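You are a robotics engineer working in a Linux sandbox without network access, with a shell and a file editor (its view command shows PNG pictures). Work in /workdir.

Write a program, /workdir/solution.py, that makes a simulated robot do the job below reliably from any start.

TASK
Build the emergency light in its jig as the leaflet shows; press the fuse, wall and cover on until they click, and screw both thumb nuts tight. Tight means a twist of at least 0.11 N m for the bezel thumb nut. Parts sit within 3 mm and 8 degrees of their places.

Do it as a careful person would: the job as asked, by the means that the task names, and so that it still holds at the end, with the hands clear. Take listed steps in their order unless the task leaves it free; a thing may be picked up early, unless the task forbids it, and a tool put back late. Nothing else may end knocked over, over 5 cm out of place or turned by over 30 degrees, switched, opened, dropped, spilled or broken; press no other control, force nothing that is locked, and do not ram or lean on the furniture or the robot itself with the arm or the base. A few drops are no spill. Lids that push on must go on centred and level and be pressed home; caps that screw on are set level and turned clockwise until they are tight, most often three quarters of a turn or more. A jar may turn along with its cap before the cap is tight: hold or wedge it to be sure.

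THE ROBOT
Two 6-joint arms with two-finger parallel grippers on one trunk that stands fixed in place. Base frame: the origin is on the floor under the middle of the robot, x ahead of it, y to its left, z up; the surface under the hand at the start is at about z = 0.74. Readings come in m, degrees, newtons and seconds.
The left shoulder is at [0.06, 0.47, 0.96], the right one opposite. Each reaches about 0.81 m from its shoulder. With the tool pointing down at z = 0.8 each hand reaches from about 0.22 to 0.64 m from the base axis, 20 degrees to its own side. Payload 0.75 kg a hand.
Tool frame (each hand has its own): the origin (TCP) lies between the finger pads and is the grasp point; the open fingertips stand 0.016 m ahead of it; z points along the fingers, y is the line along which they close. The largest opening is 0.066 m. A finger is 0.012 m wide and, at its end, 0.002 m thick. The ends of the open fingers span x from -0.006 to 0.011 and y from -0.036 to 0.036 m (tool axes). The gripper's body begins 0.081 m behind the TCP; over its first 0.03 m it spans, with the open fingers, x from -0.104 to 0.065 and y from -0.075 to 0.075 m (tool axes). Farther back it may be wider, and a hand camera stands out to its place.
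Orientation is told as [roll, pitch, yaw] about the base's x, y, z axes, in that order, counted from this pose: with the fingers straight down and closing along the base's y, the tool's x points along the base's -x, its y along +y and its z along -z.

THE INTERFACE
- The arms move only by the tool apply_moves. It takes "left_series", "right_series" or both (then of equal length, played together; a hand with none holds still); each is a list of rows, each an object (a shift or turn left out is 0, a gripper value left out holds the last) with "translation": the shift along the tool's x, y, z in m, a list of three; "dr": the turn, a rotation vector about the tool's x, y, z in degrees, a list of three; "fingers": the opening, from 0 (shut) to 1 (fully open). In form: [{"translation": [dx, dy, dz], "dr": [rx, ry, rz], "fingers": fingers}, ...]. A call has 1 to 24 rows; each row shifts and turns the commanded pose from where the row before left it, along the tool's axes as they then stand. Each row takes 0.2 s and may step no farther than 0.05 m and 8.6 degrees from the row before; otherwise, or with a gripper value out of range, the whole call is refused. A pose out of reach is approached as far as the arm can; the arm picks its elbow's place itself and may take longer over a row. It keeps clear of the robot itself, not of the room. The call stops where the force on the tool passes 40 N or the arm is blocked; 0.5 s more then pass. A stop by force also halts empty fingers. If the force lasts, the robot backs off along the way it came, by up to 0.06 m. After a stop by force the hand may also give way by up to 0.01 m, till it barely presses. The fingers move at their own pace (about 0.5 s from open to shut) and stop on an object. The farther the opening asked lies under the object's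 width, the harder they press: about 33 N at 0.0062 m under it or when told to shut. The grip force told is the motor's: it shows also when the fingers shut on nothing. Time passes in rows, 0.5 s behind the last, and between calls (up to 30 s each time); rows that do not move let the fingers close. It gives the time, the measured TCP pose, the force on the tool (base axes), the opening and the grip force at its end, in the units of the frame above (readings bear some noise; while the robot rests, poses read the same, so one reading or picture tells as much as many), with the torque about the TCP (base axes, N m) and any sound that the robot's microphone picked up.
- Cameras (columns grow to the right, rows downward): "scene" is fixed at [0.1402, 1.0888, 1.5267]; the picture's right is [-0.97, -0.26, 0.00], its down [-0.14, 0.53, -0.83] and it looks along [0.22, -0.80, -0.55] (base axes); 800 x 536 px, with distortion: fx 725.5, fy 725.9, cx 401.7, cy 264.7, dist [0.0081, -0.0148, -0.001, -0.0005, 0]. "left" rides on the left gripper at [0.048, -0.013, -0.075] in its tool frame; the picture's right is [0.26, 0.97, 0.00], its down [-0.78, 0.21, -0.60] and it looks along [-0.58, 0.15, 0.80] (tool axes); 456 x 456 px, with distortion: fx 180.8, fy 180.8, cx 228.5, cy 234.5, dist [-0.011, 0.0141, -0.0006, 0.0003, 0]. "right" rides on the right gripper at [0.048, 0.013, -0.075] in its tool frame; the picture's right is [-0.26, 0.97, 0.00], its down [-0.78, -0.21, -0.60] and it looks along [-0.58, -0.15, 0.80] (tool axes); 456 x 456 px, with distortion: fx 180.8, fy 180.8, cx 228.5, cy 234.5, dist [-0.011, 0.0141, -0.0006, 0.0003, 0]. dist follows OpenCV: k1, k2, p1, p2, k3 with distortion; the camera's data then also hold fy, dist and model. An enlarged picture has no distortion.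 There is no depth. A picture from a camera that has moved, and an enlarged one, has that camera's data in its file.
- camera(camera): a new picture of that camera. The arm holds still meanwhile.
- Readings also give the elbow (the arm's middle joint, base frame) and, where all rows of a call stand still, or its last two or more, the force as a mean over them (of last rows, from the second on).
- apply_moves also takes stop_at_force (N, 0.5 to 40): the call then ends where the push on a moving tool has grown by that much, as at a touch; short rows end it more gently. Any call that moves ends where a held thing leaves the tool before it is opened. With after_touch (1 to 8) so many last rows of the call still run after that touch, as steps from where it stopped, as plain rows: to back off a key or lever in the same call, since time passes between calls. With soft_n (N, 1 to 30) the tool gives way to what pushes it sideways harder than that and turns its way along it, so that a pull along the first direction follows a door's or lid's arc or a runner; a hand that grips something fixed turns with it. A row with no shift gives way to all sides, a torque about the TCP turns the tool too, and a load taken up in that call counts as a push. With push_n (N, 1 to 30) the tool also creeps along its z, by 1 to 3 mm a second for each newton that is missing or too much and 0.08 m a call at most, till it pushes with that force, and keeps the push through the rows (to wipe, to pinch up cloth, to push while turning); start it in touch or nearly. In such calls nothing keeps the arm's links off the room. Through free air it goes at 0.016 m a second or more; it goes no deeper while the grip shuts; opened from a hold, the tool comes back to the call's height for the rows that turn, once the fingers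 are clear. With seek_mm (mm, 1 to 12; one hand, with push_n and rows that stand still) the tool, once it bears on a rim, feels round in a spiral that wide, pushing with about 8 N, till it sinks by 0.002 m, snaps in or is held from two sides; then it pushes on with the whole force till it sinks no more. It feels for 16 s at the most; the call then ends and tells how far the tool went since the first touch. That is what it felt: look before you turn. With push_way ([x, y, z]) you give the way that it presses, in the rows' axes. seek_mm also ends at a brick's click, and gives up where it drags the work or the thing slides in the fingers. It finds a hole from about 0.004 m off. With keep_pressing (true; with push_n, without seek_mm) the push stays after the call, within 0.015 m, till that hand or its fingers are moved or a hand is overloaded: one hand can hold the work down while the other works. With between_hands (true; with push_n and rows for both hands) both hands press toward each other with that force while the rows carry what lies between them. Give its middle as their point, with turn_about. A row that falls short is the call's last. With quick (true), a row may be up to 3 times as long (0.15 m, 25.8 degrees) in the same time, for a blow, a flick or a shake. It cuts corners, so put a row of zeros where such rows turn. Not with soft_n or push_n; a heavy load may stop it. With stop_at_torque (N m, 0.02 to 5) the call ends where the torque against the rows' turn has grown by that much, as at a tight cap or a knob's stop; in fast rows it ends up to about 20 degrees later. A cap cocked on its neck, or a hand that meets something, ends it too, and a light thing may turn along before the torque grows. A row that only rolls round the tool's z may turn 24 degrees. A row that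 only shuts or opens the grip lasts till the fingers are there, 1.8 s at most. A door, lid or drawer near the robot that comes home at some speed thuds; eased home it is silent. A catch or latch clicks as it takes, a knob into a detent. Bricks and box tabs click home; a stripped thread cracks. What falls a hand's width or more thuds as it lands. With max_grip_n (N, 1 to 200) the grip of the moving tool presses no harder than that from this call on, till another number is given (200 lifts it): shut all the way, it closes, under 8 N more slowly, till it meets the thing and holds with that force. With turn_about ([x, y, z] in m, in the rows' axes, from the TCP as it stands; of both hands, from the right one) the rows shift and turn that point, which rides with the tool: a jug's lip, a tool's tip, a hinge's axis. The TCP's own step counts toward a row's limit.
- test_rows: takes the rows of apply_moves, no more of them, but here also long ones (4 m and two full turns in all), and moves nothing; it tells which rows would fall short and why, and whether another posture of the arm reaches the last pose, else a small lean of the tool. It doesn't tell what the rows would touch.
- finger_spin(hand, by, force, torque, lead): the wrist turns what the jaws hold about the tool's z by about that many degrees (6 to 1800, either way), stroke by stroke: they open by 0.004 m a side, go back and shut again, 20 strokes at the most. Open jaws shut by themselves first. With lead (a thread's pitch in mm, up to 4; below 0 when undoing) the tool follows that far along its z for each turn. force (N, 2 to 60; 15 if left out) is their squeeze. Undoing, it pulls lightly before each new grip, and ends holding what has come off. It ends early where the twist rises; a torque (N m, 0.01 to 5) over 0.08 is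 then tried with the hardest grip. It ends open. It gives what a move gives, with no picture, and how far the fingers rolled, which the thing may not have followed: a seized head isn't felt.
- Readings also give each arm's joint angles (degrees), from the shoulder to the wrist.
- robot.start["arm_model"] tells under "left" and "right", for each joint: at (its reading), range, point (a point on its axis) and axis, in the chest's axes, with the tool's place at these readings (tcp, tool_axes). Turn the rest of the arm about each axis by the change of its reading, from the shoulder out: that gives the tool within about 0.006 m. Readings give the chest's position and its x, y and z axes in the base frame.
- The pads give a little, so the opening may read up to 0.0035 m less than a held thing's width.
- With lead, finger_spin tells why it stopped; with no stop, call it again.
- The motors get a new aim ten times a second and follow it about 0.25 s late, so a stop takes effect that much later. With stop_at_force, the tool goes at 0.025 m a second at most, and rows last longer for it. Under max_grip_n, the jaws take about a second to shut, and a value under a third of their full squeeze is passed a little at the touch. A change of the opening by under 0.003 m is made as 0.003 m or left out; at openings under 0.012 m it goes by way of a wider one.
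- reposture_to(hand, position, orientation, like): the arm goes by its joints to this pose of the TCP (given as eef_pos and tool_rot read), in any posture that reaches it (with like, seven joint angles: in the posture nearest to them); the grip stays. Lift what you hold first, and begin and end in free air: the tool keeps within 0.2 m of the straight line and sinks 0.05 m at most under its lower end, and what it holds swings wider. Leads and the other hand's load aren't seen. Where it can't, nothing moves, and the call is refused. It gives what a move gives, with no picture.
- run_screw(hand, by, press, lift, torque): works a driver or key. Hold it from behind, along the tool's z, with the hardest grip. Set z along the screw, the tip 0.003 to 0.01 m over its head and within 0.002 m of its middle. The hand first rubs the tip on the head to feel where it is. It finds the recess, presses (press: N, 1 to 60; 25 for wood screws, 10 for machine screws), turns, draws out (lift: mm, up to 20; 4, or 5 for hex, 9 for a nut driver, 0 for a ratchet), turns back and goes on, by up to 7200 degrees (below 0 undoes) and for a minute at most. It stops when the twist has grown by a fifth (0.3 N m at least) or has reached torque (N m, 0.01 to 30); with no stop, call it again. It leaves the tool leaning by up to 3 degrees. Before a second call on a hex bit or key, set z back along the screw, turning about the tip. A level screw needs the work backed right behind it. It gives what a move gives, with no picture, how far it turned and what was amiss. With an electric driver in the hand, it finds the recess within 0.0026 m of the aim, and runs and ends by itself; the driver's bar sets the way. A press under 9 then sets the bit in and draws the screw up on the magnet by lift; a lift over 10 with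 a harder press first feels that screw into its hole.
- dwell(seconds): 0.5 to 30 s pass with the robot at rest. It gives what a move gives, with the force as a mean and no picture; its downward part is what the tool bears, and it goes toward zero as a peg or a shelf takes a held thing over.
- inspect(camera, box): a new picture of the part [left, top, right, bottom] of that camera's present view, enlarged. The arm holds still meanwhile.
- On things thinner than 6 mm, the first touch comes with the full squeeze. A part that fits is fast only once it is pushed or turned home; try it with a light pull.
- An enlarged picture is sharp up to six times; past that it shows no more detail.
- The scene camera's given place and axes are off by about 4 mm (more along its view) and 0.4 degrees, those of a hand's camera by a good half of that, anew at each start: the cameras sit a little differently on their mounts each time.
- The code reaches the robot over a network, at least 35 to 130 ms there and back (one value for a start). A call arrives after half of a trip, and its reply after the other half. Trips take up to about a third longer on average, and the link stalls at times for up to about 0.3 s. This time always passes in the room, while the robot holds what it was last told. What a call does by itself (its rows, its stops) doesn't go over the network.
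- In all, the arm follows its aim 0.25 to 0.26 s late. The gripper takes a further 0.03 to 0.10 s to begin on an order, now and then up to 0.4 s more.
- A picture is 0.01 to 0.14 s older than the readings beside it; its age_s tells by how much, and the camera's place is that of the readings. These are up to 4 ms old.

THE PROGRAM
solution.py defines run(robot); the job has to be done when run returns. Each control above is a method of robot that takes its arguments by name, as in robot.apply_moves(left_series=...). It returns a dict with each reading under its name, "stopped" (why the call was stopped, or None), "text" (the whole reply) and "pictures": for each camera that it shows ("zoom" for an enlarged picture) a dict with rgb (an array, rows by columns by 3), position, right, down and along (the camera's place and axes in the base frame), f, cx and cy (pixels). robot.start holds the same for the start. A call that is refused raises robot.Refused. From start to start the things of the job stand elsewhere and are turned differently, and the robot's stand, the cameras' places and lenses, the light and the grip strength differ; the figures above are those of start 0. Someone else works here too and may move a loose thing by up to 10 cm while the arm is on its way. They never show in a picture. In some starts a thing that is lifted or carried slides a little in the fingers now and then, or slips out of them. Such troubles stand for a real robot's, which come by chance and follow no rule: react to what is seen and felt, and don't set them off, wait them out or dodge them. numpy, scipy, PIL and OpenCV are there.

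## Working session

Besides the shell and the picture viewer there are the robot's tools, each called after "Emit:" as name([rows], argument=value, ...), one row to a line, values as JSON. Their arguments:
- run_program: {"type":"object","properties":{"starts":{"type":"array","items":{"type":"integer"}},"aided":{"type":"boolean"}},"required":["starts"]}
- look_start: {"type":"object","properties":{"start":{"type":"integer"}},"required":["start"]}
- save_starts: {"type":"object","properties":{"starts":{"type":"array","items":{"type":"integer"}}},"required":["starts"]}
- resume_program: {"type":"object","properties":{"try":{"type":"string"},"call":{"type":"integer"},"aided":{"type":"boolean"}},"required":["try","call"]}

Start 0 reads:
clock: 0.0
left_eef_pos: [0.3574, 0.2162, 0.9869]
left_tool_rot: [0.6, 0.6, -0.1]
left_ft_force: [-0.4, 0.3, 0.0]
left_moment: [-0.04, -0.01, -0.02]
left_finger_gap: 0.0659
left_grip_force: 0.2
left_joint angles: [40.5, 7.9, 0.0, 94.1, 0.0, 78.9, 40.3]
left_elbow: [0.136, 0.4049, 1.2489]
right_eef_pos: [0.3487, -0.0532, 0.9932]
right_tool_rot: [-0.7, 0.6, 0.3]
right_ft_force: [-1.0, 0.0, 0.5]
right_moment: [0.02, 0.0, 0.01]
right_finger_gap: 0.0659
right_grip_force: 0.1
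right_joint angles: [55.3, 32.3, 0.0, 55.6, 0.1, 93.1, 54.9]
right_elbow: [0.1801, -0.297, 1.1821]
chest position: [0.0001, 0.0001, 0.9598]
chest axes: [[1.0, 0.0, 0.0], [0.0, 1.0, 0.0], [0.0, 0.0, 1.0]]
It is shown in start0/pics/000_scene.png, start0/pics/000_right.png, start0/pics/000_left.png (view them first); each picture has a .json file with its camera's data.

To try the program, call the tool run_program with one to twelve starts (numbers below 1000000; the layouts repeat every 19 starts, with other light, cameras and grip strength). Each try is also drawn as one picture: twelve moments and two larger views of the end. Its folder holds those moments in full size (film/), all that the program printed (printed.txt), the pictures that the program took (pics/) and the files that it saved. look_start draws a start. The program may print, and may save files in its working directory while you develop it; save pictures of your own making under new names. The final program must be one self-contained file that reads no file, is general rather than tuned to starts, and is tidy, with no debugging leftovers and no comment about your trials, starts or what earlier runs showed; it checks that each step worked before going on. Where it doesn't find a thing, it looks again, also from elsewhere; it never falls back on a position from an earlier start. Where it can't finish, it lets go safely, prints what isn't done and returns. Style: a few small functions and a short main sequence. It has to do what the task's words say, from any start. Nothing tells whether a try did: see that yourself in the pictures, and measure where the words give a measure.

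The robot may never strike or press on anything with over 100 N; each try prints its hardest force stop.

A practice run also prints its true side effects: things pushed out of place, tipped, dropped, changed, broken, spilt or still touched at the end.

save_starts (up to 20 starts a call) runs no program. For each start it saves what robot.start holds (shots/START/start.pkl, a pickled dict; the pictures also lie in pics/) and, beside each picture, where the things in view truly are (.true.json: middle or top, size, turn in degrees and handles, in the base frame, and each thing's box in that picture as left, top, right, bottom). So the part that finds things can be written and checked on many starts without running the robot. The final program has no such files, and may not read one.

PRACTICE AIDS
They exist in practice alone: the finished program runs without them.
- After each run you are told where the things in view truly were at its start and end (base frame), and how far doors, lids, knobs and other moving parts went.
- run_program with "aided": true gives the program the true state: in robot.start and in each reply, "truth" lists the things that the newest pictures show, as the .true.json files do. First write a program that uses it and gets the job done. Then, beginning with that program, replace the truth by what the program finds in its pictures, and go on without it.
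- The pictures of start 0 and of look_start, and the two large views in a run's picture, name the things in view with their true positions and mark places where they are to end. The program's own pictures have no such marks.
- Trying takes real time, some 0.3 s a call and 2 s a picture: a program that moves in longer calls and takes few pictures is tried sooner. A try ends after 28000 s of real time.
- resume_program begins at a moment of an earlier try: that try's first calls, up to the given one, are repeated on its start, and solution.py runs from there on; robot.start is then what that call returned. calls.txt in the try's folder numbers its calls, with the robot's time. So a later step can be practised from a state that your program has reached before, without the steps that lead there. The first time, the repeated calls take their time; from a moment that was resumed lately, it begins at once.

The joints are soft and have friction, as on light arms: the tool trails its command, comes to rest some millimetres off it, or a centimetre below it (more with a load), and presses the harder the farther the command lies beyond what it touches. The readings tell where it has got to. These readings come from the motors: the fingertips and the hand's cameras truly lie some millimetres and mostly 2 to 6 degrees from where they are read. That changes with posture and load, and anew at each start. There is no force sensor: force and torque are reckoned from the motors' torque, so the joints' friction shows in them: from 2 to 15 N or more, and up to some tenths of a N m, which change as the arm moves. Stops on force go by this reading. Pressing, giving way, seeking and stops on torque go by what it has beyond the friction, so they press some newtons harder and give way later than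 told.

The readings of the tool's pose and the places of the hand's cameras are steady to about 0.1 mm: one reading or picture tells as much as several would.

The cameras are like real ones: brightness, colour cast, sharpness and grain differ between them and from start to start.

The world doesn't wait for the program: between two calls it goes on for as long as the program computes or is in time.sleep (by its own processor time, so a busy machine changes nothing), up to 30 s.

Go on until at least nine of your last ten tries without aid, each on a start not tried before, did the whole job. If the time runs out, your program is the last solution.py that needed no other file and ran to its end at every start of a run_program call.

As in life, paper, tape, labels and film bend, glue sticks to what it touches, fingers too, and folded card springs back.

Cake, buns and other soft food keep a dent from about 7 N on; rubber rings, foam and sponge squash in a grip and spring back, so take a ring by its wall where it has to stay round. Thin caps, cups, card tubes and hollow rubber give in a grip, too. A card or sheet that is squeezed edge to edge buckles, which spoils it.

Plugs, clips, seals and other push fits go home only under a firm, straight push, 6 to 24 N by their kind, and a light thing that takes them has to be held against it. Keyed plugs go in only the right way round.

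```bash
cd /workdir; ls -laR . | head -60; nproc; free -g; python3 -c "import numpy, scipy, cv2, PIL; print(numpy.__version__, scipy.__version__, cv2.__version__, PIL.__version__)"; python3 --version
```

```text
.:
total 16
drwxr-xr-x  4 agent agent 4096 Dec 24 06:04 .
drwxr-xr-x 22 root  root  4096 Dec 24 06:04 ..
drwxr-xr-x  2 agent agent 4096 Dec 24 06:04 pics
drwxr-xr-x  3 agent agent 4096 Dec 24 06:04 start0

./pics:
total 8
drwxr-xr-x 2 agent agent 4096 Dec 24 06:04 .
drwxr-xr-x 4 agent agent 4096 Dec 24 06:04 ..

./start0:
total 12
drwxr-xr-x 3 agent agent 4096 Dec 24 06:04 .
drwxr-xr-x 4 agent agent 4096 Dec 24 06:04 ..
drwxr-xr-x 2 agent agent 4096 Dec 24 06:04 pics

./start0/pics:
total 1276
drwxr-xr-x 2 agent agent   4096 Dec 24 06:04 .
drwxr-xr-x 3 agent agent   4096 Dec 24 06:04 ..
-rw-r--r-- 1 agent agent    275 Jan  1  1970 000_left.json
-rw-r--r-- 1 agent agent 344021 Jan  1  1970 000_left.png
-rw-r--r-- 1 agent agent    279 Jan  1  1970 000_right.json
-rw-r--r-- 1 agent agent 337331 Jan  1  1970 000_right.png
-rw-r--r-- 1 agent agent    277 Jan  1  1970 000_scene.json
-rw-r--r-- 1 agent agent 598816 Jan  1  1970 000_scene.png
2
               total        used        free      shared  buff/cache   available
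Mem:               3           0           3           0           0           3
Swap:              0           0           0
2.3.5 1.16.1 4.12.0 12.3.0
Python 3.13.15
```

View /workdir/start0/pics/000_scene.png

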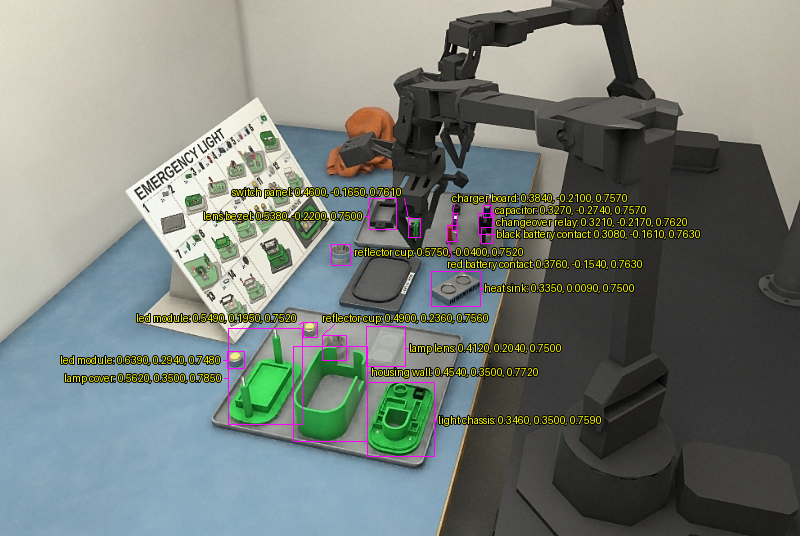

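View /workdir/start0/pics/000_right.png

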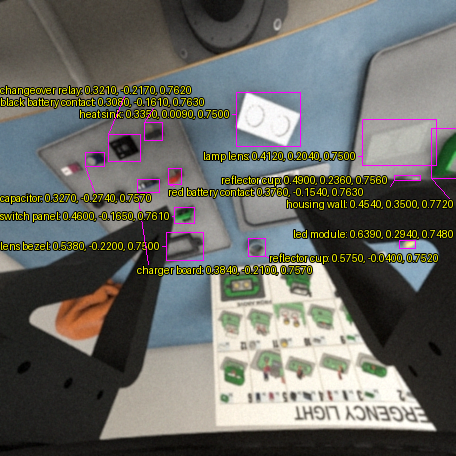

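View /workdir/start0/pics/000_left.png

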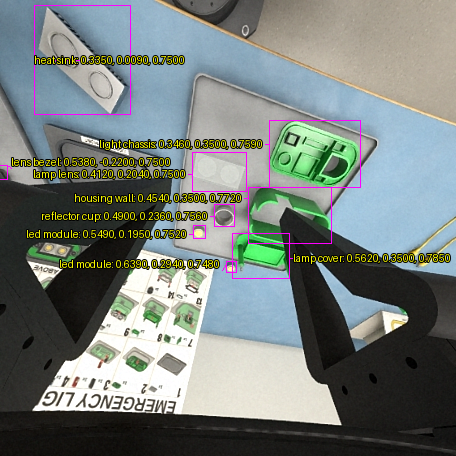

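Emit:
save_starts(starts=[0,1,2,3,4,5,6,7,8,9,10,11,12,13,14,15,16,17,18])

```text
shots/0: start.pkl, pics/000_scene.true.json, pics/000_right.true.json, pics/000_left.true.json
shots/1: start.pkl, pics/000_scene.true.json, pics/000_right.true.json, pics/000_left.true.json
shots/2: start.pkl, pics/000_scene.true.json, pics/000_right.true.json, pics/000_left.true.json
shots/3: start.pkl, pics/000_scene.true.json, pics/000_right.true.json, pics/000_left.true.json
shots/4: start.pkl, pics/000_scene.true.json, pics/000_right.true.json, pics/000_left.true.json
shots/5: start.pkl, pics/000_scene.true.json, pics/000_right.true.json, pics/000_left.true.json
shots/6: start.pkl, pics/000_scene.true.json, pics/000_right.true.json, pics/000_left.true.json
shots/7: start.pkl, pics/000_scene.true.json, pics/000_right.true.json, pics/000_left.true.json
shots/8: start.pkl, pics/000_scene.true.json, pics/000_right.true.json, pics/000_left.true.json
shots/9: start.pkl, pics/000_scene.true.json, pics/000_right.true.json, pics/000_left.true.json
shots/10: start.pkl, pics/000_scene.true.json, pics/000_right.true.json, pics/000_left.true.json
shots/11: start.pkl, pics/000_scene.true.json, pics/000_right.true.json, pics/000_left.true.json
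shots/12: start.pkl, pics/000_scene.true.json, pics/000_right.true.json, pics/000_left.true.json
shots/13: start.pkl, pics/000_scene.true.json, pics/000_right.true.json, pics/000_left.true.json
shots/14: start.pkl, pics/000_scene.true.json, pics/000_right.true.json, pics/000_left.true.json
shots/15: start.pkl, pics/000_scene.true.json, pics/000_right.true.json, pics/000_left.true.json
shots/16: start.pkl, pics/000_scene.true.json, pics/000_right.true.json, pics/000_left.true.json
shots/17: start.pkl, pics/000_scene.true.json, pics/000_right.true.json, pics/000_left.true.json
shots/18: start.pkl, pics/000_scene.true.json, pics/000_right.true.json, pics/000_left.true.json
```

```bash
cd /workdir; cat start0/pics/*.json; ls -R shots | head -30; python3 -c "
import pickle
d=pickle.load(open('shots/0/start.pkl','rb'))
for k,v in d.items():
    if k=='pictures':
        for c,p in v.items(): print(c,{a:(b if a!='rgb' else b.shape) for a,b in p.items()})
    else: print(k,repr(v))
"
```

```text
{"position": [0.3099, 0.2036, 1.0622], "right": [-0.2545, 0.967, 0.0132], "down": [0.7829, 0.1979, 0.5899], "along": [0.5678, 0.1605, -0.8074], "f": 180.8, "cx": 228.5, "cy": 234.5, "fy": 180.8, "dist": [-0.011, 0.0141, -0.0006, 0.0003, 0], "model": "radial", "age_s": 0.028}{"position": [0.3023, -0.0398, 1.0687], "right": [0.2498, 0.9682, -0.0141], "down": [0.7838, -0.1936, 0.5901], "along": [0.5686, -0.1584, -0.8071], "f": 180.8, "cx": 228.5, "cy": 234.5, "fy": 180.8, "dist": [-0.011, 0.0141, -0.0006, 0.0003, 0], "model": "radial", "age_s": 0.031}{"position": [0.1402, 1.0888, 1.5267], "right": [-0.9655, -0.2603, 0.0], "down": [-0.1439, 0.5337, -0.8333], "along": [0.217, -0.8046, -0.5528], "f": 725.5, "cx": 401.7, "cy": 264.7, "fy": 725.9, "dist": [0.0081, -0.0148, -0.001, -0.0005, 0],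 "model": "radial", "age_s": 0.061}shots:
0
1
10
11
12
13
14
15
16
17
18
2
3
4
5
6
7
8
9

shots/0:
pics
start.pkl

shots/0/pics:
000_left.json
000_left.png
000_left.true.json
000_right.json
stopped None
text 'clock: 0.0\nleft_eef_pos: [0.3574, 0.2162, 0.9869]\nleft_tool_rot: [0.6, 0.6, -0.1]\nleft_ft_force: [-0.4, 0.3, 0.0]\nleft_moment: [-0.04, -0.01, -0.02]\nleft_finger_gap: 0.0659\nleft_grip_force: 0.2\nleft_joint angles: [40.5, 7.9, 0.0, 94.1, 0.0, 78.9, 40.3]\nleft_elbow: [0.136, 0.4049, 1.2489]\nright_eef_pos: [0.3487, -0.0532, 0.9932]\nright_tool_rot: [-0.7, 0.6, 0.3]\nright_ft_force: [-1.0, 0.0, 0.5]\nright_moment: [0.02, 0.0, 0.01]\nright_finger_gap: 0.0659\nright_grip_force: 0.1\nright_joint angles: [55.3, 32.3, 0.0, 55.6, 0.1, 93.1, 54.9]\nright_elbow: [0.1801, -0.297, 1.1821]\nchest position: [0.0001, 0.0001, 0.9598]\nchest axes: [[1.0, 0.0, 0.0], [0.0, 1.0, 0.0], [0.0, 0.0, 1.0]]'
clock 0.0
left_eef_pos [0.3574, 0.2162, 0.9869]
left_tool_rot [0.6, 0.6, -0.1]
left_ft_force [-0.4, 0.3, 0.0]
left_moment [-0.04, -0.01, -0.02]
left_finger_gap 0.0659
left_grip_force 0.2
left_joint angles [40.5, 7.9, 0.0, 94.1, 0.0, 78.9, 40.3]
left_elbow [0.136, 0.4049, 1.2489]
right_eef_pos [0.3487, -0.0532, 0.9932]
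right_tool_rot [-0.7, 0.6, 0.3]
right_ft_force [-1.0, 0.0, 0.5]
right_moment [0.02, 0.0, 0.01]
right_finger_gap 0.0659
right_grip_force 0.1
right_joint angles [55.3, 32.3, 0.0, 55.6, 0.1, 93.1, 54.9]
right_elbow [0.1801, -0.297, 1.1821]
chest position [0.0001, 0.0001, 0.9598]
chest axes [[1.0, 0.0, 0.0], [0.0, 1.0, 0.0], [0.0, 0.0, 1.0]]
scene {'position': array([0.1402, 1.0888, 1.5267]), 'right': array([-0.9655, -0.2603,  0.    ]), 'down': array([-0.1439,  0.5337, -0.8333]), 'along': array([ 0.217 , -0.8046, -0.5528]), 'f': 725.5, 'cx': 401.7, 'cy': 264.7, 'fy': 725.9, 'dist': array([ 0.0081, -0.0148, -0.001 , -0.0005,  0.    ]), 'model': 'radial', 'age_s': 0.061, 'rgb': (536, 800, 3)}
right {'position': array([ 0.3023, -0.0398,  1.0687]), 'right': array([ 0.2498,  0.9682, -0.0141]), 'down': array([ 0.7838, -0.1936,  0.5901]), 'along': array([ 0.5686, -0.1584, -0.8071]), 'f': 180.8, 'cx': 228.5, 'cy': 234.5, 'fy': 180.8, 'dist': array([-0.011 ,  0.0141, -0.0006,  0.0003,  0.    ]), 'model': 'radial', 'age_s': 0.031, 'rgb': (456, 456, 3)}
left {'position': array([0.3099, 0.2036, 1.0622]), 'right': array([-0.2545,  0.967 ,  0.0132]), 'down': array([0.7829, 0.1979, 0.5899]), 'along': array([ 0.5678,  0.1605, -0.8074]), 'f': 180.8, 'cx': 228.5, 'cy': 234.5, 'fy': 180.8, 'dist': array([-0.011 ,  0.0141, -0.0006,  0.0003,  0.    ]), 'model': 'radial', 'age_s': 0.028, 'rgb': (456, 456, 3)}
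arm_model {'left': {'at': [40.5, 7.92, 0.0, 94.05, -0.01, 78.9, 40.34], 'range': [[-175.0, 175.0], [-104.0, 70.0], [0.0, 0.0], [2.0, 178.0], [-175.0, 175.0], [-105.0, 126.0], [-175.0, 175.0]], 'point': [[0.06, 0.47, -0.048], [0.06, 0.47, 0.0], [0.06, 0.47, 0.0], [0.1363, 0.4048, 0.2889], [0.2851, 0.2778, 0.2474], [0.3594, 0.2142, 0.2267], [0.3582, 0.2153, 0.122]], 'axis': [[0.0, 0.0, -1.0], [0.6495, 0.7604, 0.0], [0.0, 0.0, 0.0], [0.6495, 0.7604, 0.0], [-0.7439, 0.6353, 0.2074], [0.6495, 0.7604, 0.0002], [0.0115, -0.0101, 0.9999]], 'slides': [False, False, False, False, False, False, False], 'tcp': [0.3572, 0.2163, 0.027], 'tool_axes': [[-0.9999, 0.0021, 0.0107], [0.0022, 0.9999, 0.01], [-0.0107, 0.0101, -0.9999]]}, 'right': {'at': [55.27, 32.27, 0.0, 55.6, 0.13, 93.07, 54.93], 'range': [[-175.0, 175.0], [-104.0, 70.0], [0.0, 0.0], [2.0, 178.0], [-175.0, 175.0], [-105.0, 126.0], [-175.0, 175.0]], 'point': [[0.06, -0.47, -0.0481], [0.06, -0.47, 0.0], [0.06, -0.47, 0.0], [0.1799, -0.297, 0.2219], [0.2938, -0.1327, 0.2293], [0.3507, -0.0506, 0.233], [0.3496, -0.0519, 0.1283]], 'axis': [[0.0, 0.0, 1.0], [-0.8218, 0.5697, 0.0], [0.0, 0.0, 0.0], [-0.8218, 0.5697, 0.0], [0.5693, 0.8213, 0.0371], [-0.8219, 0.5697, 0.0022], [-0.0112, -0.0123, -0.9999]], 'slides': [False, False, False, False, False, False, False], 'tcp': [0.3486, -0.053, 0.0333], 'tool_axes': [[-0.9999, -0.0052, 0.0105], [-0.0053, 0.9999, -0.0122], [-0.0104, -0.0123, -0.9999]]}}
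```

```bash
cd /workdir; for c in scene left right; do cat shots/0/pics/000_$c.true.json; echo; done; python3 -c "
from PIL import Image
ims=[Image.open(f'shots/{i}/pics/000_scene.png') for i in range(19)]
print([i.size for i in ims])
for k in range(0,19,6):
    W=Image.new('RGB',(1600,536*3))
    for j,im in enumerate(ims[k:k+6]): W.paste(im,((j%2)*800,(j//2)*536))
    W.save(f'/tmp/m{k}.png')
"
```

```text
{"time_s": 0.0, "things": [{"name": "light chassis", "centre": [0.346, 0.35, 0.759], "size": [0.138, 0.077, 0.03], "yaw": -90.0, "tilt": 0, "foot_top_z": [0.744, 0.774], "box": [367, 382, 434, 456]}, {"name": "heat sink", "centre": [0.335, 0.009, 0.75], "size": [0.084, 0.044, 0.02], "yaw": -120.0, "tilt": 0, "foot_top_z": [0.74, 0.76], "box": [431, 271, 480, 306]}, {"name": "lamp lens", "centre": [0.412, 0.204, 0.75], "size": [0.084, 0.044, 0.013], "yaw": -90.0, "tilt": 0, "foot_top_z": [0.744, 0.757], "box": [366, 326, 405, 366]}, {"name": "reflector cup", "centre": [0.49, 0.236, 0.756], "size": [0.039, 0.039, 0.024], "yaw": -90.0, "tilt": 0, "foot_top_z": [0.744, 0.768], "box": [322, 335, 346, 360]}, {"name": "led module", "centre": [0.639, 0.294, 0.748], "size": [0.024, 0.024, 0.016], "yaw": 173.0, "tilt": 0, "foot_top_z": [0.74, 0.756], "box": [227, 351, 244, 368]}, {"name": "reflector cup", "centre": [0.575, -0.04, 0.752], "size": [0.039, 0.039, 0.024], "yaw": 43.0, "tilt": 0, "foot_top_z": [0.74, 0.764], "box": [331, 244, 350, 265]}, {"name": "led module", "centre": [0.549, 0.195, 0.752], "size": [0.024, 0.024, 0.016], "yaw": 0.0, "tilt": 0, "foot_top_z": [0.744, 0.76], "box": [303, 322, 317, 337]}, {"name": "lens bezel", "centre": [0.538, -0.22, 0.75], "size": [0.13, 0.052, 0.012], "yaw": -84.0, "tilt": 0, "foot_top_z": [0.744, 0.756], "box": [369, 198, 396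, 229]}, {"name": "red battery contact", "centre": [0.376, -0.154, 0.763], "size": [0.014, 0.019, 0.038], "yaw": -84.0, "tilt": 0, "foot_top_z": [0.744, 0.782], "box": [447, 225, 457, 241]}, {"name": "black battery contact", "centre": [0.308, -0.161, 0.763], "size": [0.014, 0.019, 0.038], "yaw": -84.0, "tilt": 0, "foot_top_z": [0.744, 0.782], "box": [481, 227, 492, 243]}, {"name": "changeover relay", "centre": [0.321, -0.217, 0.762], "size": [0.028, 0.027, 0.037], "yaw": -84.0, "tilt": 0, "foot_top_z": [0.744, 0.781], "box": [478, 213, 492, 234]}, {"name": "charger board", "centre": [0.384, -0.21, 0.757], "size": [0.034, 0.01, 0.026], "yaw": -84.0, "tilt": 0, "foot_top_z": [0.744, 0.77], "box": [452, 213, 457, 230]}, {"name": "capacitor", "centre": [0.327, -0.274, 0.757], "size": [0.016, 0.016, 0.026], "yaw": -84.0, "tilt": 0, "foot_top_z": [0.744, 0.77], "box": [483, 205, 491, 217]}, {"name": "switch panel", "centre": [0.46, -0.165, 0.761], "size": [0.034, 0.026, 0.034], "yaw": -84.0, "tilt": 0, "foot_top_z": [0.744, 0.778], "box": [408, 218, 420, 237]}, {"name": "housing wall", "centre": [0.454, 0.35, 0.772], "size": [0.138, 0.077, 0.056], "yaw": -90.0, "tilt": 0, "foot_top_z": [0.744, 0.8], "box": [293, 346, 367, 441]}, {"name": "lamp cover", "centre": [0.562, 0.35, 0.785], "size": [0.138, 0.077, 0.083], "yaw": -90.0, "tilt": 0, "foot_top_z": [0.744, 0.827], "box": [228, 328, 302, 424]}]}
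{"time_s": 0.0, "things": [{"name": "light chassis", "centre": [0.346, 0.35, 0.759], "size": [0.138, 0.077, 0.03], "yaw": -90.0, "tilt": 0, "foot_top_z": [0.744, 0.774], "box": [269, 120, 360, 187]}, {"name": "heat sink", "centre": [0.335, 0.009, 0.75], "size": [0.084, 0.044, 0.02], "yaw": -120.0, "tilt": 0, "foot_top_z": [0.74, 0.76], "box": [34, 5, 130, 114]}, {"name": "lamp lens", "centre": [0.412, 0.204, 0.75], "size": [0.084, 0.044, 0.013], "yaw": -90.0, "tilt": 0, "foot_top_z": [0.744, 0.757], "box": [192, 152, 246, 191]}, {"name": "reflector cup", "centre": [0.49, 0.236, 0.756], "size": [0.039, 0.039, 0.024], "yaw": -90.0, "tilt": 0, "foot_top_z": [0.744, 0.768], "box": [214, 204, 234, 226]}, {"name": "led module", "centre": [0.639, 0.294, 0.748], "size": [0.024, 0.024, 0.016], "yaw": 173.0, "tilt": 0, "foot_top_z": [0.74, 0.756], "box": [226, 261, 236, 272]}, {"name": "reflector cup", "centre": [0.575, -0.04, 0.752], "size": [0.039, 0.039, 0.024], "yaw": 43.0, "tilt": 0, "foot_top_z": [0.74, 0.764]}, {"name": "led module", "centre": [0.549, 0.195, 0.752], "size": [0.024, 0.024, 0.016], "yaw": 0.0, "tilt": 0, "foot_top_z": [0.744, 0.76], "box": [193, 225, 205, 238]}, {"name": "lens bezel", "centre": [0.538, -0.22, 0.75], "size": [0.13, 0.052, 0.012], "yaw": -84.0, "tilt": 0, "foot_top_z": [0.744, 0.756], "box": [-8, 165, 7, 179]}, {"name": "red battery contact", "centre": [0.376, -0.154, 0.763], "size": [0.014, 0.019, 0.038], "yaw": -84.0, "tilt": 0, "foot_top_z": [0.744, 0.782]}, {"name": "black battery contact", "centre": [0.308, -0.161, 0.763], "size": [0.014, 0.019, 0.038], "yaw": -84.0, "tilt": 0, "foot_top_z": [0.744, 0.782]}, {"name": "changeover relay", "centre": [0.321, -0.217, 0.762], "size": [0.028, 0.027, 0.037], "yaw": -84.0, "tilt": 0, "foot_top_z":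 [0.744, 0.781]}, {"name": "charger board", "centre": [0.384, -0.21, 0.757], "size": [0.034, 0.01, 0.026], "yaw": -84.0, "tilt": 0, "foot_top_z": [0.744, 0.77]}, {"name": "capacitor", "centre": [0.327, -0.274, 0.757], "size": [0.016, 0.016, 0.026], "yaw": -84.0, "tilt": 0, "foot_top_z": [0.744, 0.77]}, {"name": "switch panel", "centre": [0.46, -0.165, 0.761], "size": [0.034, 0.026, 0.034], "yaw": -84.0, "tilt": 0, "foot_top_z": [0.744, 0.778]}, {"name": "housing wall", "centre": [0.454, 0.35, 0.772], "size": [0.138, 0.077, 0.056], "yaw": -90.0, "tilt": 0, "foot_top_z": [0.744, 0.8], "box": [248, 187, 331, 243]}, {"name": "lamp cover", "centre": [0.562, 0.35, 0.785], "size": [0.138, 0.077, 0.083], "yaw": -90.0, "tilt": 0, "foot_top_z": [0.744, 0.827], "box": [232, 233, 289, 278]}]}
{"time_s": 0.0, "things": [{"name": "light chassis", "centre": [0.346, 0.35, 0.759], "size": [0.138, 0.077, 0.03], "yaw": -90.0, "tilt": 0, "foot_top_z": [0.744, 0.774]}, {"name": "heat sink", "centre": [0.335, 0.009, 0.75], "size": [0.084, 0.044, 0.02], "yaw": -120.0, "tilt": 0, "foot_top_z": [0.74, 0.76], "box": [236, 92, 300, 146]}, {"name": "lamp lens", "centre": [0.412, 0.204, 0.75], "size": [0.084, 0.044, 0.013], "yaw": -90.0, "tilt": 0, "foot_top_z": [0.744, 0.757], "box": [362, 119, 436, 165]}, {"name": "reflector cup", "centre": [0.49, 0.236, 0.756], "size": [0.039, 0.039, 0.024], "yaw": -90.0, "tilt": 0, "foot_top_z": [0.744, 0.768], "box": [394, 175, 420, 180]}, {"name": "led module", "centre": [0.639, 0.294, 0.748], "size": [0.024, 0.024, 0.016], "yaw": 173.0, "tilt": 0, "foot_top_z": [0.74, 0.756], "box": [399, 240, 415, 248]}, {"name": "reflector cup", "centre": [0.575, -0.04, 0.752], "size": [0.039, 0.039, 0.024], "yaw": 43.0, "tilt": 0, "foot_top_z": [0.74, 0.764], "box": [248,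 238, 265, 256]}, {"name": "led module", "centre": [0.549, 0.195, 0.752], "size": [0.024, 0.024, 0.016], "yaw": 0.0, "tilt": 0, "foot_top_z": [0.744, 0.76]}, {"name": "lens bezel", "centre": [0.538, -0.22, 0.75], "size": [0.13, 0.052, 0.012], "yaw": -84.0, "tilt": 0, "foot_top_z": [0.744, 0.756], "box": [166, 232, 203, 260]}, {"name": "red battery contact", "centre": [0.376, -0.154, 0.763], "size": [0.014, 0.019, 0.038], "yaw": -84.0, "tilt": 0, "foot_top_z": [0.744, 0.782], "box": [168, 168, 181, 184]}, {"name": "black battery contact", "centre": [0.308, -0.161, 0.763], "size": [0.014, 0.019, 0.038], "yaw": -84.0, "tilt": 0, "foot_top_z": [0.744, 0.782], "box": [144, 122, 162, 140]}, {"name": "changeover relay", "centre": [0.321, -0.217, 0.762], "size": [0.028, 0.027, 0.037], "yaw": -84.0, "tilt": 0, "foot_top_z": [0.744, 0.781], "box": [108, 134, 140, 161]}, {"name": "charger board", "centre": [0.384, -0.21, 0.757], "size": [0.034, 0.01, 0.026], "yaw": -84.0, "tilt": 0, "foot_top_z": [0.744, 0.77], "box": [137, 179, 159, 192]}, {"name": "capacitor", "centre": [0.327, -0.274, 0.757], "size": [0.016, 0.016, 0.026], "yaw": -84.0, "tilt": 0, "foot_top_z": [0.744, 0.77], "box": [85, 152, 104, 166]}, {"name": "switch panel", "centre": [0.46, -0.165, 0.761], "size": [0.034, 0.026, 0.034], "yaw": -84.0, "tilt": 0, "foot_top_z": [0.744, 0.778], "box": [174, 207, 194, 223]}, {"name": "housing wall", "centre": [0.454, 0.35, 0.772], "size": [0.138, 0.077, 0.056], "yaw": -90.0, "tilt": 0, "foot_top_z": [0.744, 0.8], "box": [431, 128, 467, 178]}, {"name": "lamp cover", "centre": [0.562, 0.35, 0.785], "size": [0.138, 0.077, 0.083], "yaw": -90.0, "tilt": 0, "foot_top_z": [0.744, 0.827]}]}
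[(800, 536), (800, 536), (800, 536), (800, 536), (800, 536), (800, 536), (800, 536), (800, 536), (800, 536), (800, 536), (800, 536), (800, 536), (800, 536), (800, 536), (800, 536), (800, 536), (800, 536), (800, 536), (800, 536)]
```

View /tmp/m0.png

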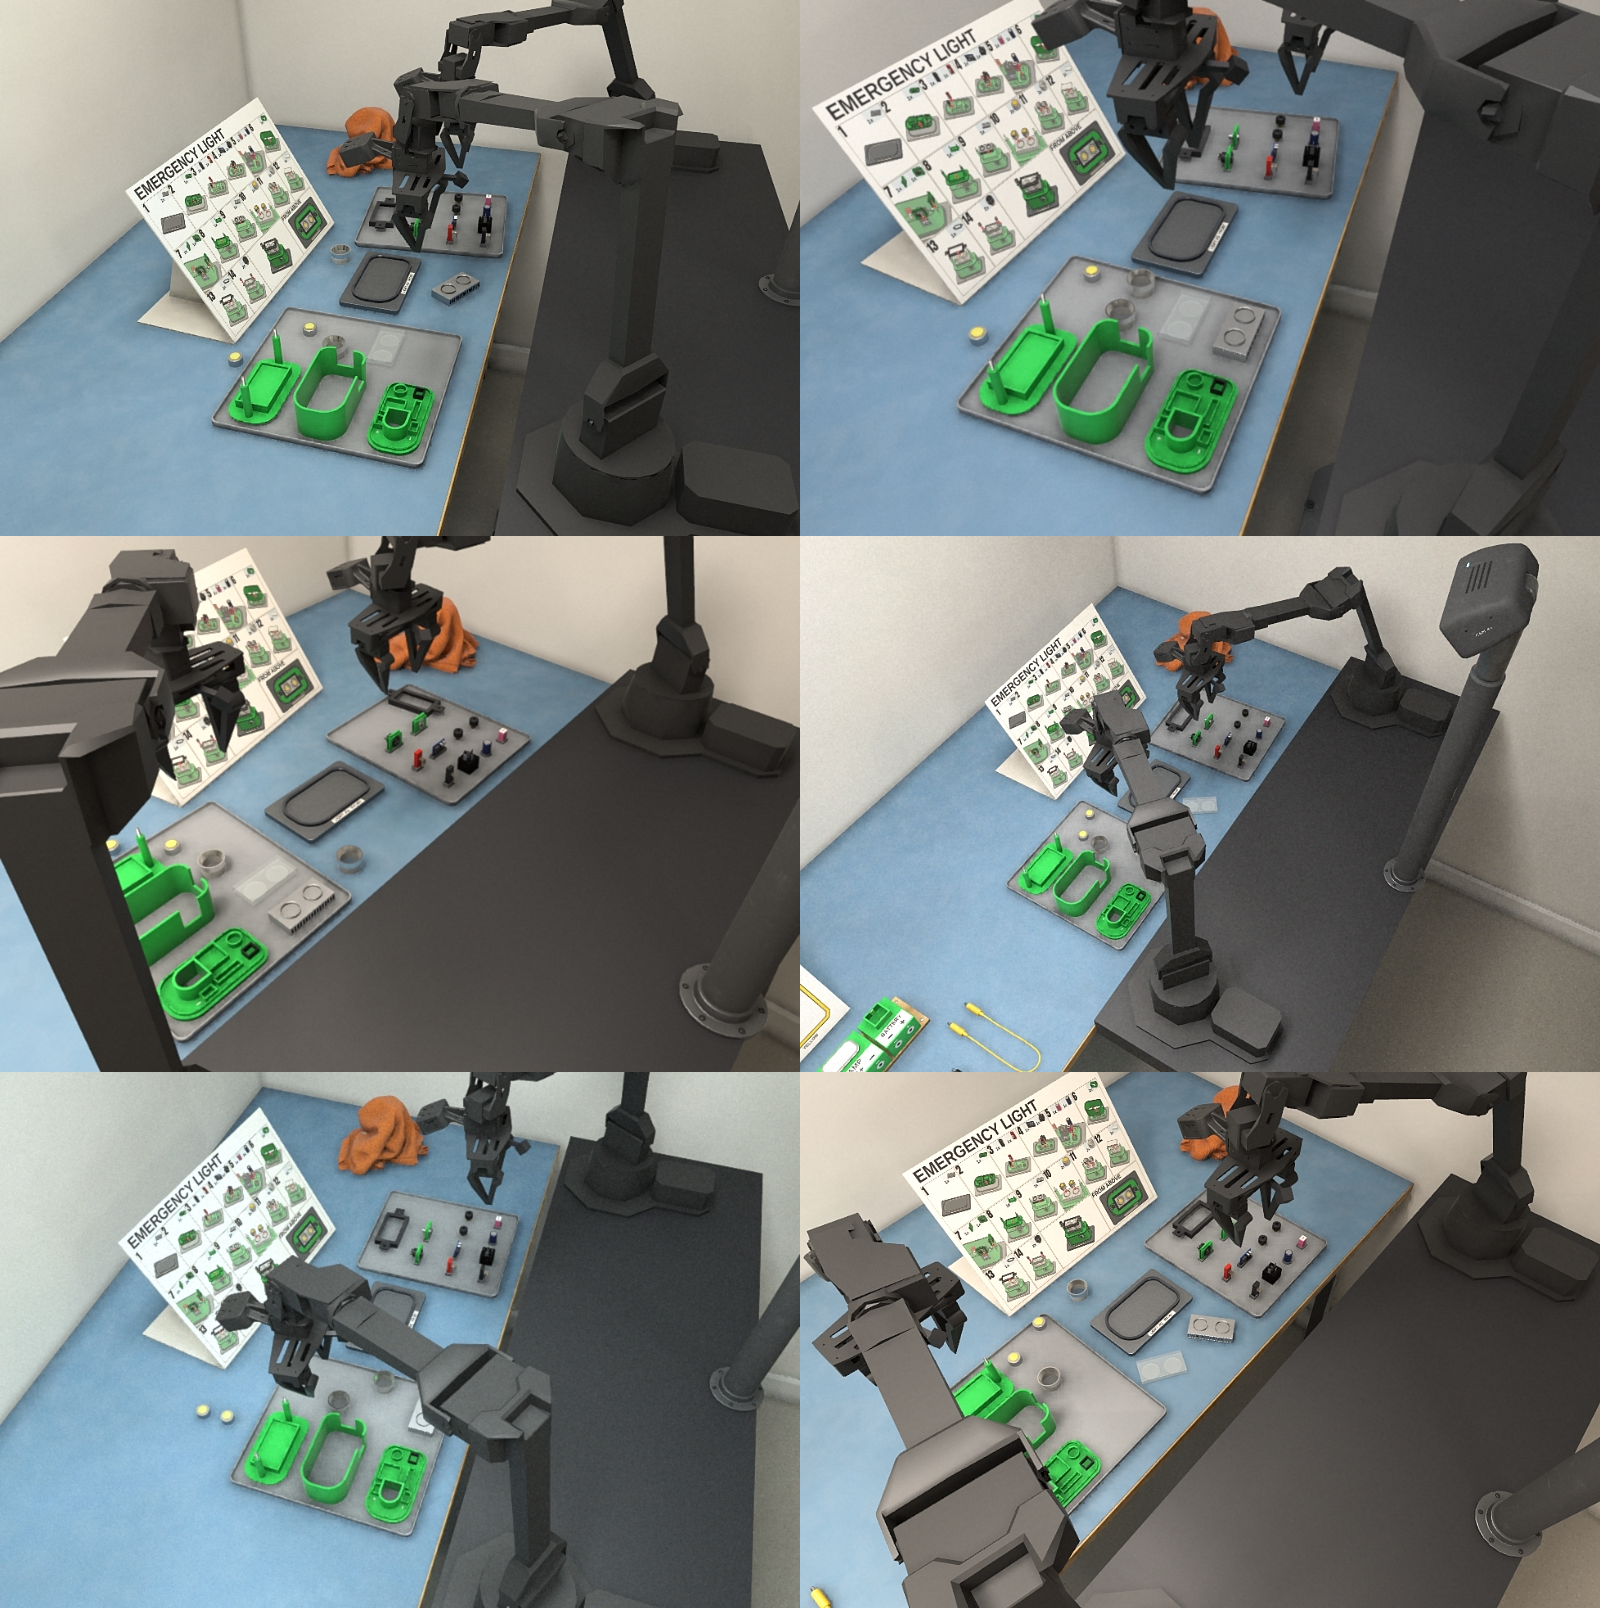

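View /tmp/m6.png

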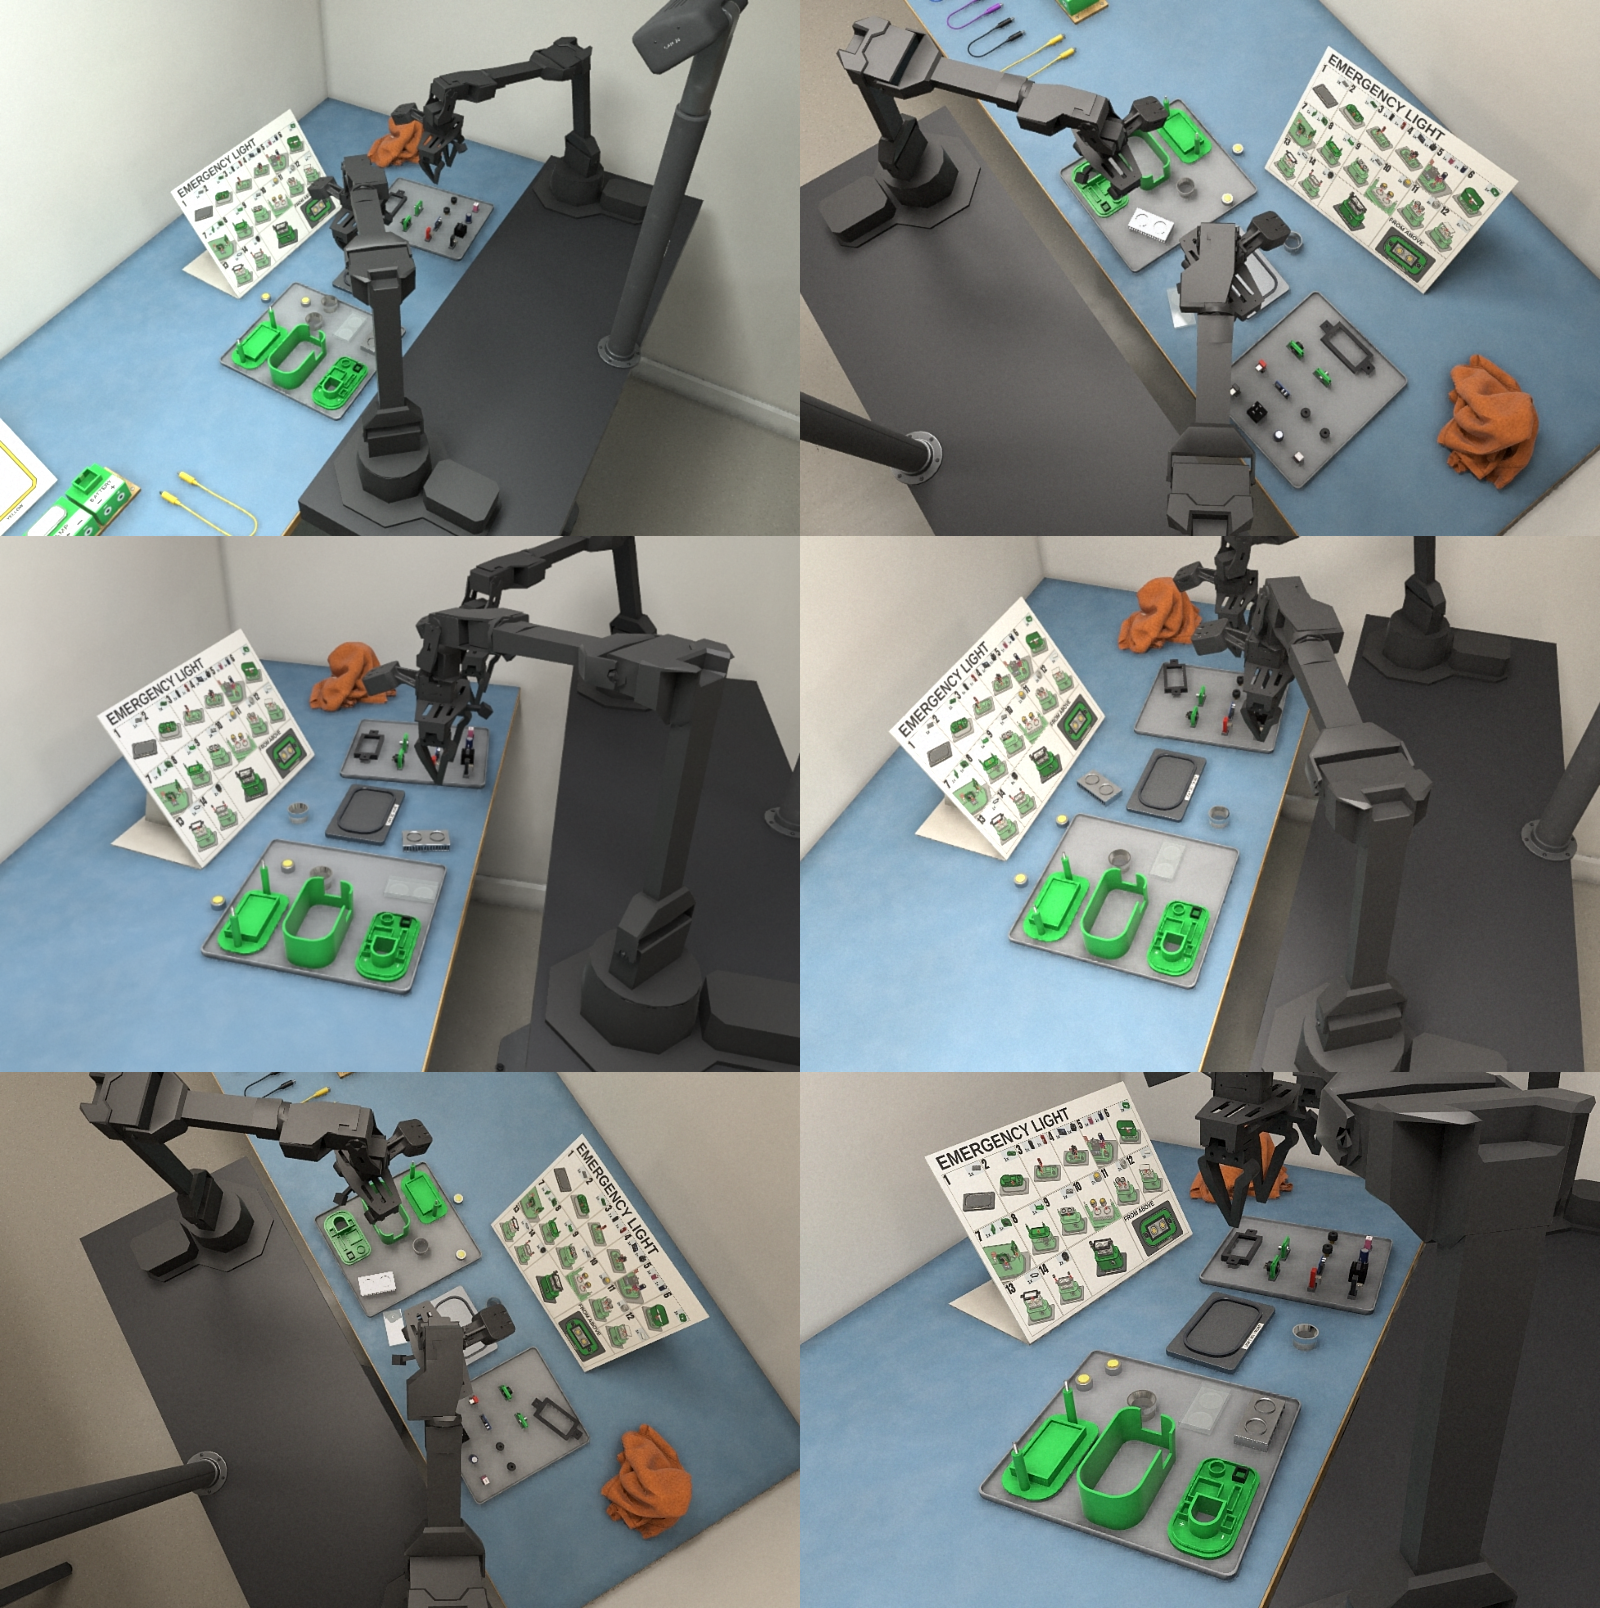

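```bash
cd /workdir; python3 -c "
import json,pickle,collections
D=collections.defaultdict(list)
for s in range(19):
    seen={}
    for c in ['scene','left','right']:
        for t in json.load(open(f'shots/{s}/pics/000_{c}.true.json'))['things']:
            seen[(t['name'],tuple(t['centre']))]=t
    for (n,c),t in seen.items(): D[n].append((s,c[0],c[1],t['foot_top_z'][0],t['yaw']))
    sz={n:t['size'] for (n,c),t in seen.items()}
    for n in sz: D[n+'#size'].append(tuple(sz[n]))
    d=pickle.load(open(f'shots/{s}/start.pkl','rb'))
    print(s,d['left_eef_pos'],d['right_eef_pos'],d['chest position'],d['pictures']['scene']['position'],d['pictures']['scene']['f'],d['pictures']['left']['f'],d['arm_model']['left']['point'][1])
for n in D:
    if '#' in n: print(n,set(D[n]))
for n in ['light chassis','lens bezel','heat sink','lamp lens']:
    print(n,D[n])
"
```

```text
0 [0.3574, 0.2162, 0.9869] [0.3487, -0.0532, 0.9932] [0.0001, 0.0001, 0.9598] [0.1402 1.0888 1.5267] 725.5 180.8 [0.06, 0.47, 0.0]
1 [0.3791, 0.2831, 1.0661] [0.3405, -0.0889, 0.9852] [0.0003, 0.0001, 0.9599] [0.1742 0.766  1.409 ] 685.5 180.8 [0.06, 0.47, 0.0]
2 [0.3558, 0.2179, 1.0166] [0.3336, -0.1119, 0.9852] [0.0002, 0.0, 0.96] [-0.1886  0.5167  1.445 ] 646.8 180.8 [0.06, 0.47, 0.0]
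3 [0.3433, 0.238, 1.0659] [0.3445, -0.074, 1.0052] [-0.0002, 0.0002, 0.96] [-0.2543  0.95    2.1524] 725.5 180.8 [0.06, 0.47, 0.0]
4 [0.4246, 0.286, 0.994] [0.2717, -0.0987, 1.0699] [-0.0001, -0.0001, 0.9601] [0.1195 0.8273 1.8465] 725.5 180.8 [0.06, 0.47, 0.0]
5 [0.4588, 0.3795, 1.0401] [0.286, -0.0357, 1.0615] [0.0001, -0.0001, 0.96] [-0.0145  0.4233  1.6182] 560.0 180.8 [0.06, 0.47, 0.0]
6 [0.3186, 0.1531, 1.0149] [0.2691, -0.1048, 1.0635] [-0.0, 0.0001, 0.9601] [-0.3059  1.0643  1.9907] 725.5 180.8 [0.06, 0.47, 0.0]
7 [0.3172, 0.156, 1.0313] [0.3287, -0.1277, 1.0583] [0.0, 0.0, 0.9602] [ 0.0867 -0.4178  2.1048] 725.5 180.8 [0.06, 0.47, 0.0]
8 [0.3459, 0.2331, 1.0067] [0.342, -0.0845, 0.9723] [0.0, 0.0002, 0.96] [0.1984 1.1143 1.5273] 725.5 180.8 [0.06, 0.47, 0.0]
9 [0.2647, 0.117, 1.0799] [0.3764, -0.1799, 0.9989] [-0.0002, 0.0002, 0.96] [0.1234 0.9077 1.7589] 725.5 180.8 [0.06, 0.47, 0.0]
10 [0.3297, 0.257, 1.0655] [0.2858, -0.0407, 1.075] [0.0, 0.0, 0.9602] [ 0.1999 -0.0978  1.8236] 463.9 180.8 [0.06, 0.47, 0.0]
11 [0.316, 0.159, 1.0718] [0.3265, -0.1333, 1.0372] [-0.0001, 0.0001, 0.9599] [0.0912 0.7407 1.3687] 673.6 180.8 [0.06, 0.47, 0.0]
12 [0.4098, 0.2382, 0.988] [0.2673, -0.1086, 1.0681] [-0.0, -0.0001, 0.96] [-0.1593  0.3742  1.5769] 621.0 180.8 [0.06, 0.47, 0.0]
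13 [0.3188, 0.1527, 1.0405] [0.2742, -0.09, 1.0783] [-0.0, -0.0001, 0.96] [0.0482 0.7123 1.2364] 725.2 180.8 [0.06, 0.47, 0.0]
14 [0.4261, 0.3607, 0.9853] [0.3509, -0.0291, 0.9962] [0.0, 0.0001, 0.9598] [-0.0063  0.1358  1.7703] 580.9 180.8 [0.06, 0.47, 0.0]
15 [0.3458, 0.0655, 1.0135] [0.3552, -0.218, 1.0461] [0.0, 0.0, 0.96] [0.0595 0.3287 1.6313] 640.2 180.8 [0.06, 0.47, 0.0]
16 [0.3382, 0.0987, 1.0117] [0.3633, -0.2041, 1.0442] [-0.0, -0.0, 0.96] [-0.0584  0.6482  1.9275] 725.5 180.8 [0.06, 0.47, 0.0]
17 [0.3944, 0.3387, 0.986] [0.2802, -0.0675, 1.0357] [0.0002, 0.0002, 0.9601] [0.324  0.6996 1.5865] 583.7 180.8 [0.06, 0.47, 0.0]
18 [0.3727, 0.2858, 1.0301] [0.3422, -0.0833, 1.0141] [0.0, -0.0001, 0.9599] [0.1899 0.7525 1.4102] 631.4 180.8 [0.06, 0.47, 0.0]
light chassis#size {(0.138, 0.077, 0.03)}
heat sink#size {(0.084, 0.044, 0.02)}
lamp lens#size {(0.084, 0.044, 0.013)}
reflector cup#size {(0.039, 0.039, 0.024)}
led module#size {(0.024, 0.024, 0.016)}
lens bezel#size {(0.13, 0.052, 0.012)}
red battery contact#size {(0.014, 0.019, 0.038)}
black battery contact#size {(0.014, 0.019, 0.038)}
changeover relay#size {(0.028, 0.027, 0.037)}
charger board#size {(0.034, 0.01, 0.026)}
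capacitor#size {(0.016, 0.016, 0.026)}
switch panel#size {(0.034, 0.026, 0.034)}
housing wall#size {(0.138, 0.077, 0.056)}
lamp cover#size {(0.138, 0.077, 0.083)}
socket panel#size {(0.034, 0.018, 0.034)}
light chassis [(0, 0.346, 0.35, 0.744, -90.0), (1, 0.345, 0.338, 0.744, -90.0), (2, 0.296, 0.3, 0.744, -90.0), (3, 0.296, 0.346, 0.744, -90.0), (4, 0.296, 0.3, 0.744, -90.0), (5, 0.346, 0.35, 0.744, -90.0), (6, 0.296, 0.3, 0.744, -90.0), (7, 0.346, 0.3, 0.744, -90.0), (8, 0.396, 0.35, 0.744, -90.0), (9, 0.346, 0.3, 0.744, -90.0), (10, 0.296, 0.35, 0.744, -90.0), (11, 0.294, 0.284, 0.744, -85.0), (12, 0.296, 0.3, 0.744, -90.0), (13, 0.346, 0.25, 0.744, -90.0), (14, 0.296, 0.35, 0.744, -90.0), (15, 0.396, 0.2, 0.744, -90.0), (16, 0.296, 0.2, 0.744, -90.0), (17, 0.331, 0.366, 0.744, -94.0), (18, 0.346, 0.35, 0.744, -90.0)]
lens bezel [(0, 0.538, -0.22, 0.744, -84.0), (1, 0.559, -0.224, 0.744, -81.0), (2, 0.498, -0.353, 0.744, 8.0), (3, 0.501, -0.235, 0.744, -87.0), (4, 0.493, -0.271, 0.744, -89.0), (5, 0.551, -0.228, 0.744, -89.0), (6, 0.507, -0.283, 0.744, -86.0), (7, 0.54, -0.276, 0.744, -84.0), (8, 0.588, -0.226, 0.744, -84.0), (9, 0.563, -0.353, 0.744, -70.0), (10, 0.509, -0.273, 0.744, 113.0), (11, 0.493, -0.271, 0.744, -84.0), (12, 0.513, -0.274, 0.744, -87.0), (13, 0.545, -0.341, 0.744, -96.0), (14, 0.501, -0.228, 0.744, -89.0), (15, 0.605, -0.371, 0.744, -85.0), (16, 0.652, -0.443, 0.74, -88.0), (17, 0.545, -0.241, 0.744, -92.0), (18, 0.544, -0.194, 0.744, 92.0)]
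heat sink [(0, 0.335, 0.009, 0.74, -120.0), (1, 0.334, 0.192, 0.744, -90.0), (2, 0.286, 0.154, 0.744, -90.0), (3, 0.286, 0.2, 0.744, -90.0), (4, 0.286, 0.154, 0.744, -90.0), (5, 0.346, -0.033, 0.74, 31.0), (6, 0.286, 0.154, 0.744, -90.0), (7, 0.383, 0.159, 0.744, 120.0), (8, 0.397, 0.08, 0.74, 16.0), (9, 0.597, 0.019, 0.74, -26.0), (10, 0.303, 0.207, 0.744, -18.0), (11, 0.295, 0.138, 0.744, -85.0), (12, 0.334, 0.141, 0.744, 150.0), (13, 0.336, 0.104, 0.744, -90.0), (14, 0.294, 0.069, 0.74, 125.0), (15, 0.448, 0.054, 0.744, 46.0), (16, 0.286, 0.054, 0.744, -90.0), (17, 0.334, 0.045, 0.74, 13.0), (18, 0.357, 0.072, 0.74, 114.0)]
lamp lens [(0, 0.412, 0.204, 0.744, -90.0), (1, 0.41, 0.191, 0.744, -90.0), (2, 0.362, 0.154, 0.744, -90.0), (3, 0.302, 0.003, 0.74, 35.0), (4, 0.543, 0.023, 0.74, 157.0), (5, 0.362, 0.088, 0.74, 57.0), (6, 0.362, 0.154, 0.744, -90.0), (7, 0.331, -0.019, 0.74, 66.0), (8, 0.391, 0.22, 0.744, -178.0), (9, 0.412, 0.154, 0.744, -90.0), (10, 0.289, 0.094, 0.74, -108.0), (11, 0.371, 0.144, 0.744, -85.0), (12, 0.28, -0.036, 0.74, -102.0), (13, 0.412, 0.104, 0.744, -90.0), (14, 0.331, 0.206, 0.744, -16.0), (15, 0.399, -0.059, 0.74, 177.0), (16, 0.548, -0.085, 0.74, -53.0), (17, 0.387, 0.216, 0.744, -94.0), (18, 0.391, 0.184, 0.744, 21.0)]
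```

```bash
cd /workdir; cat > solution.py <<'E'
import json, pickle
import numpy as np
from PIL import Image
def run(robot):
    print(json.dumps(robot.start.get('truth'),indent=0)[:200])
    print([k for k in robot.start], [a for a in dir(robot) if not a.startswith('_')])
    r=robot.inspect(camera='scene',box=[120,0,400,280])
    print({k:(v if k!='pictures' else {c:{a:(b if a!='rgb' else b.shape) for a,b in p.items()} for c,p in v.items()}) for k,v in r.items() if k!='truth'})
    for b in [[125,50,235,160],[200,20,310,130],[270,0,380,110],[150,130,260,240],[230,90,340,200],[300,60,410,170],[190,180,300,290],[260,130,370,240],
              [380,130,500,250],[470,130,590,250],[360,210,480,330],[180,290,340,450],[260,310,420,470],[350,370,470,490],[370,300,490,420],[260,260,380,380]]:
        r=robot.inspect(camera='scene',box=b)
        print(b,r['pictures']['zoom']['rgb'].shape,r.get('clock'))
E
```

```text
(no output)
```

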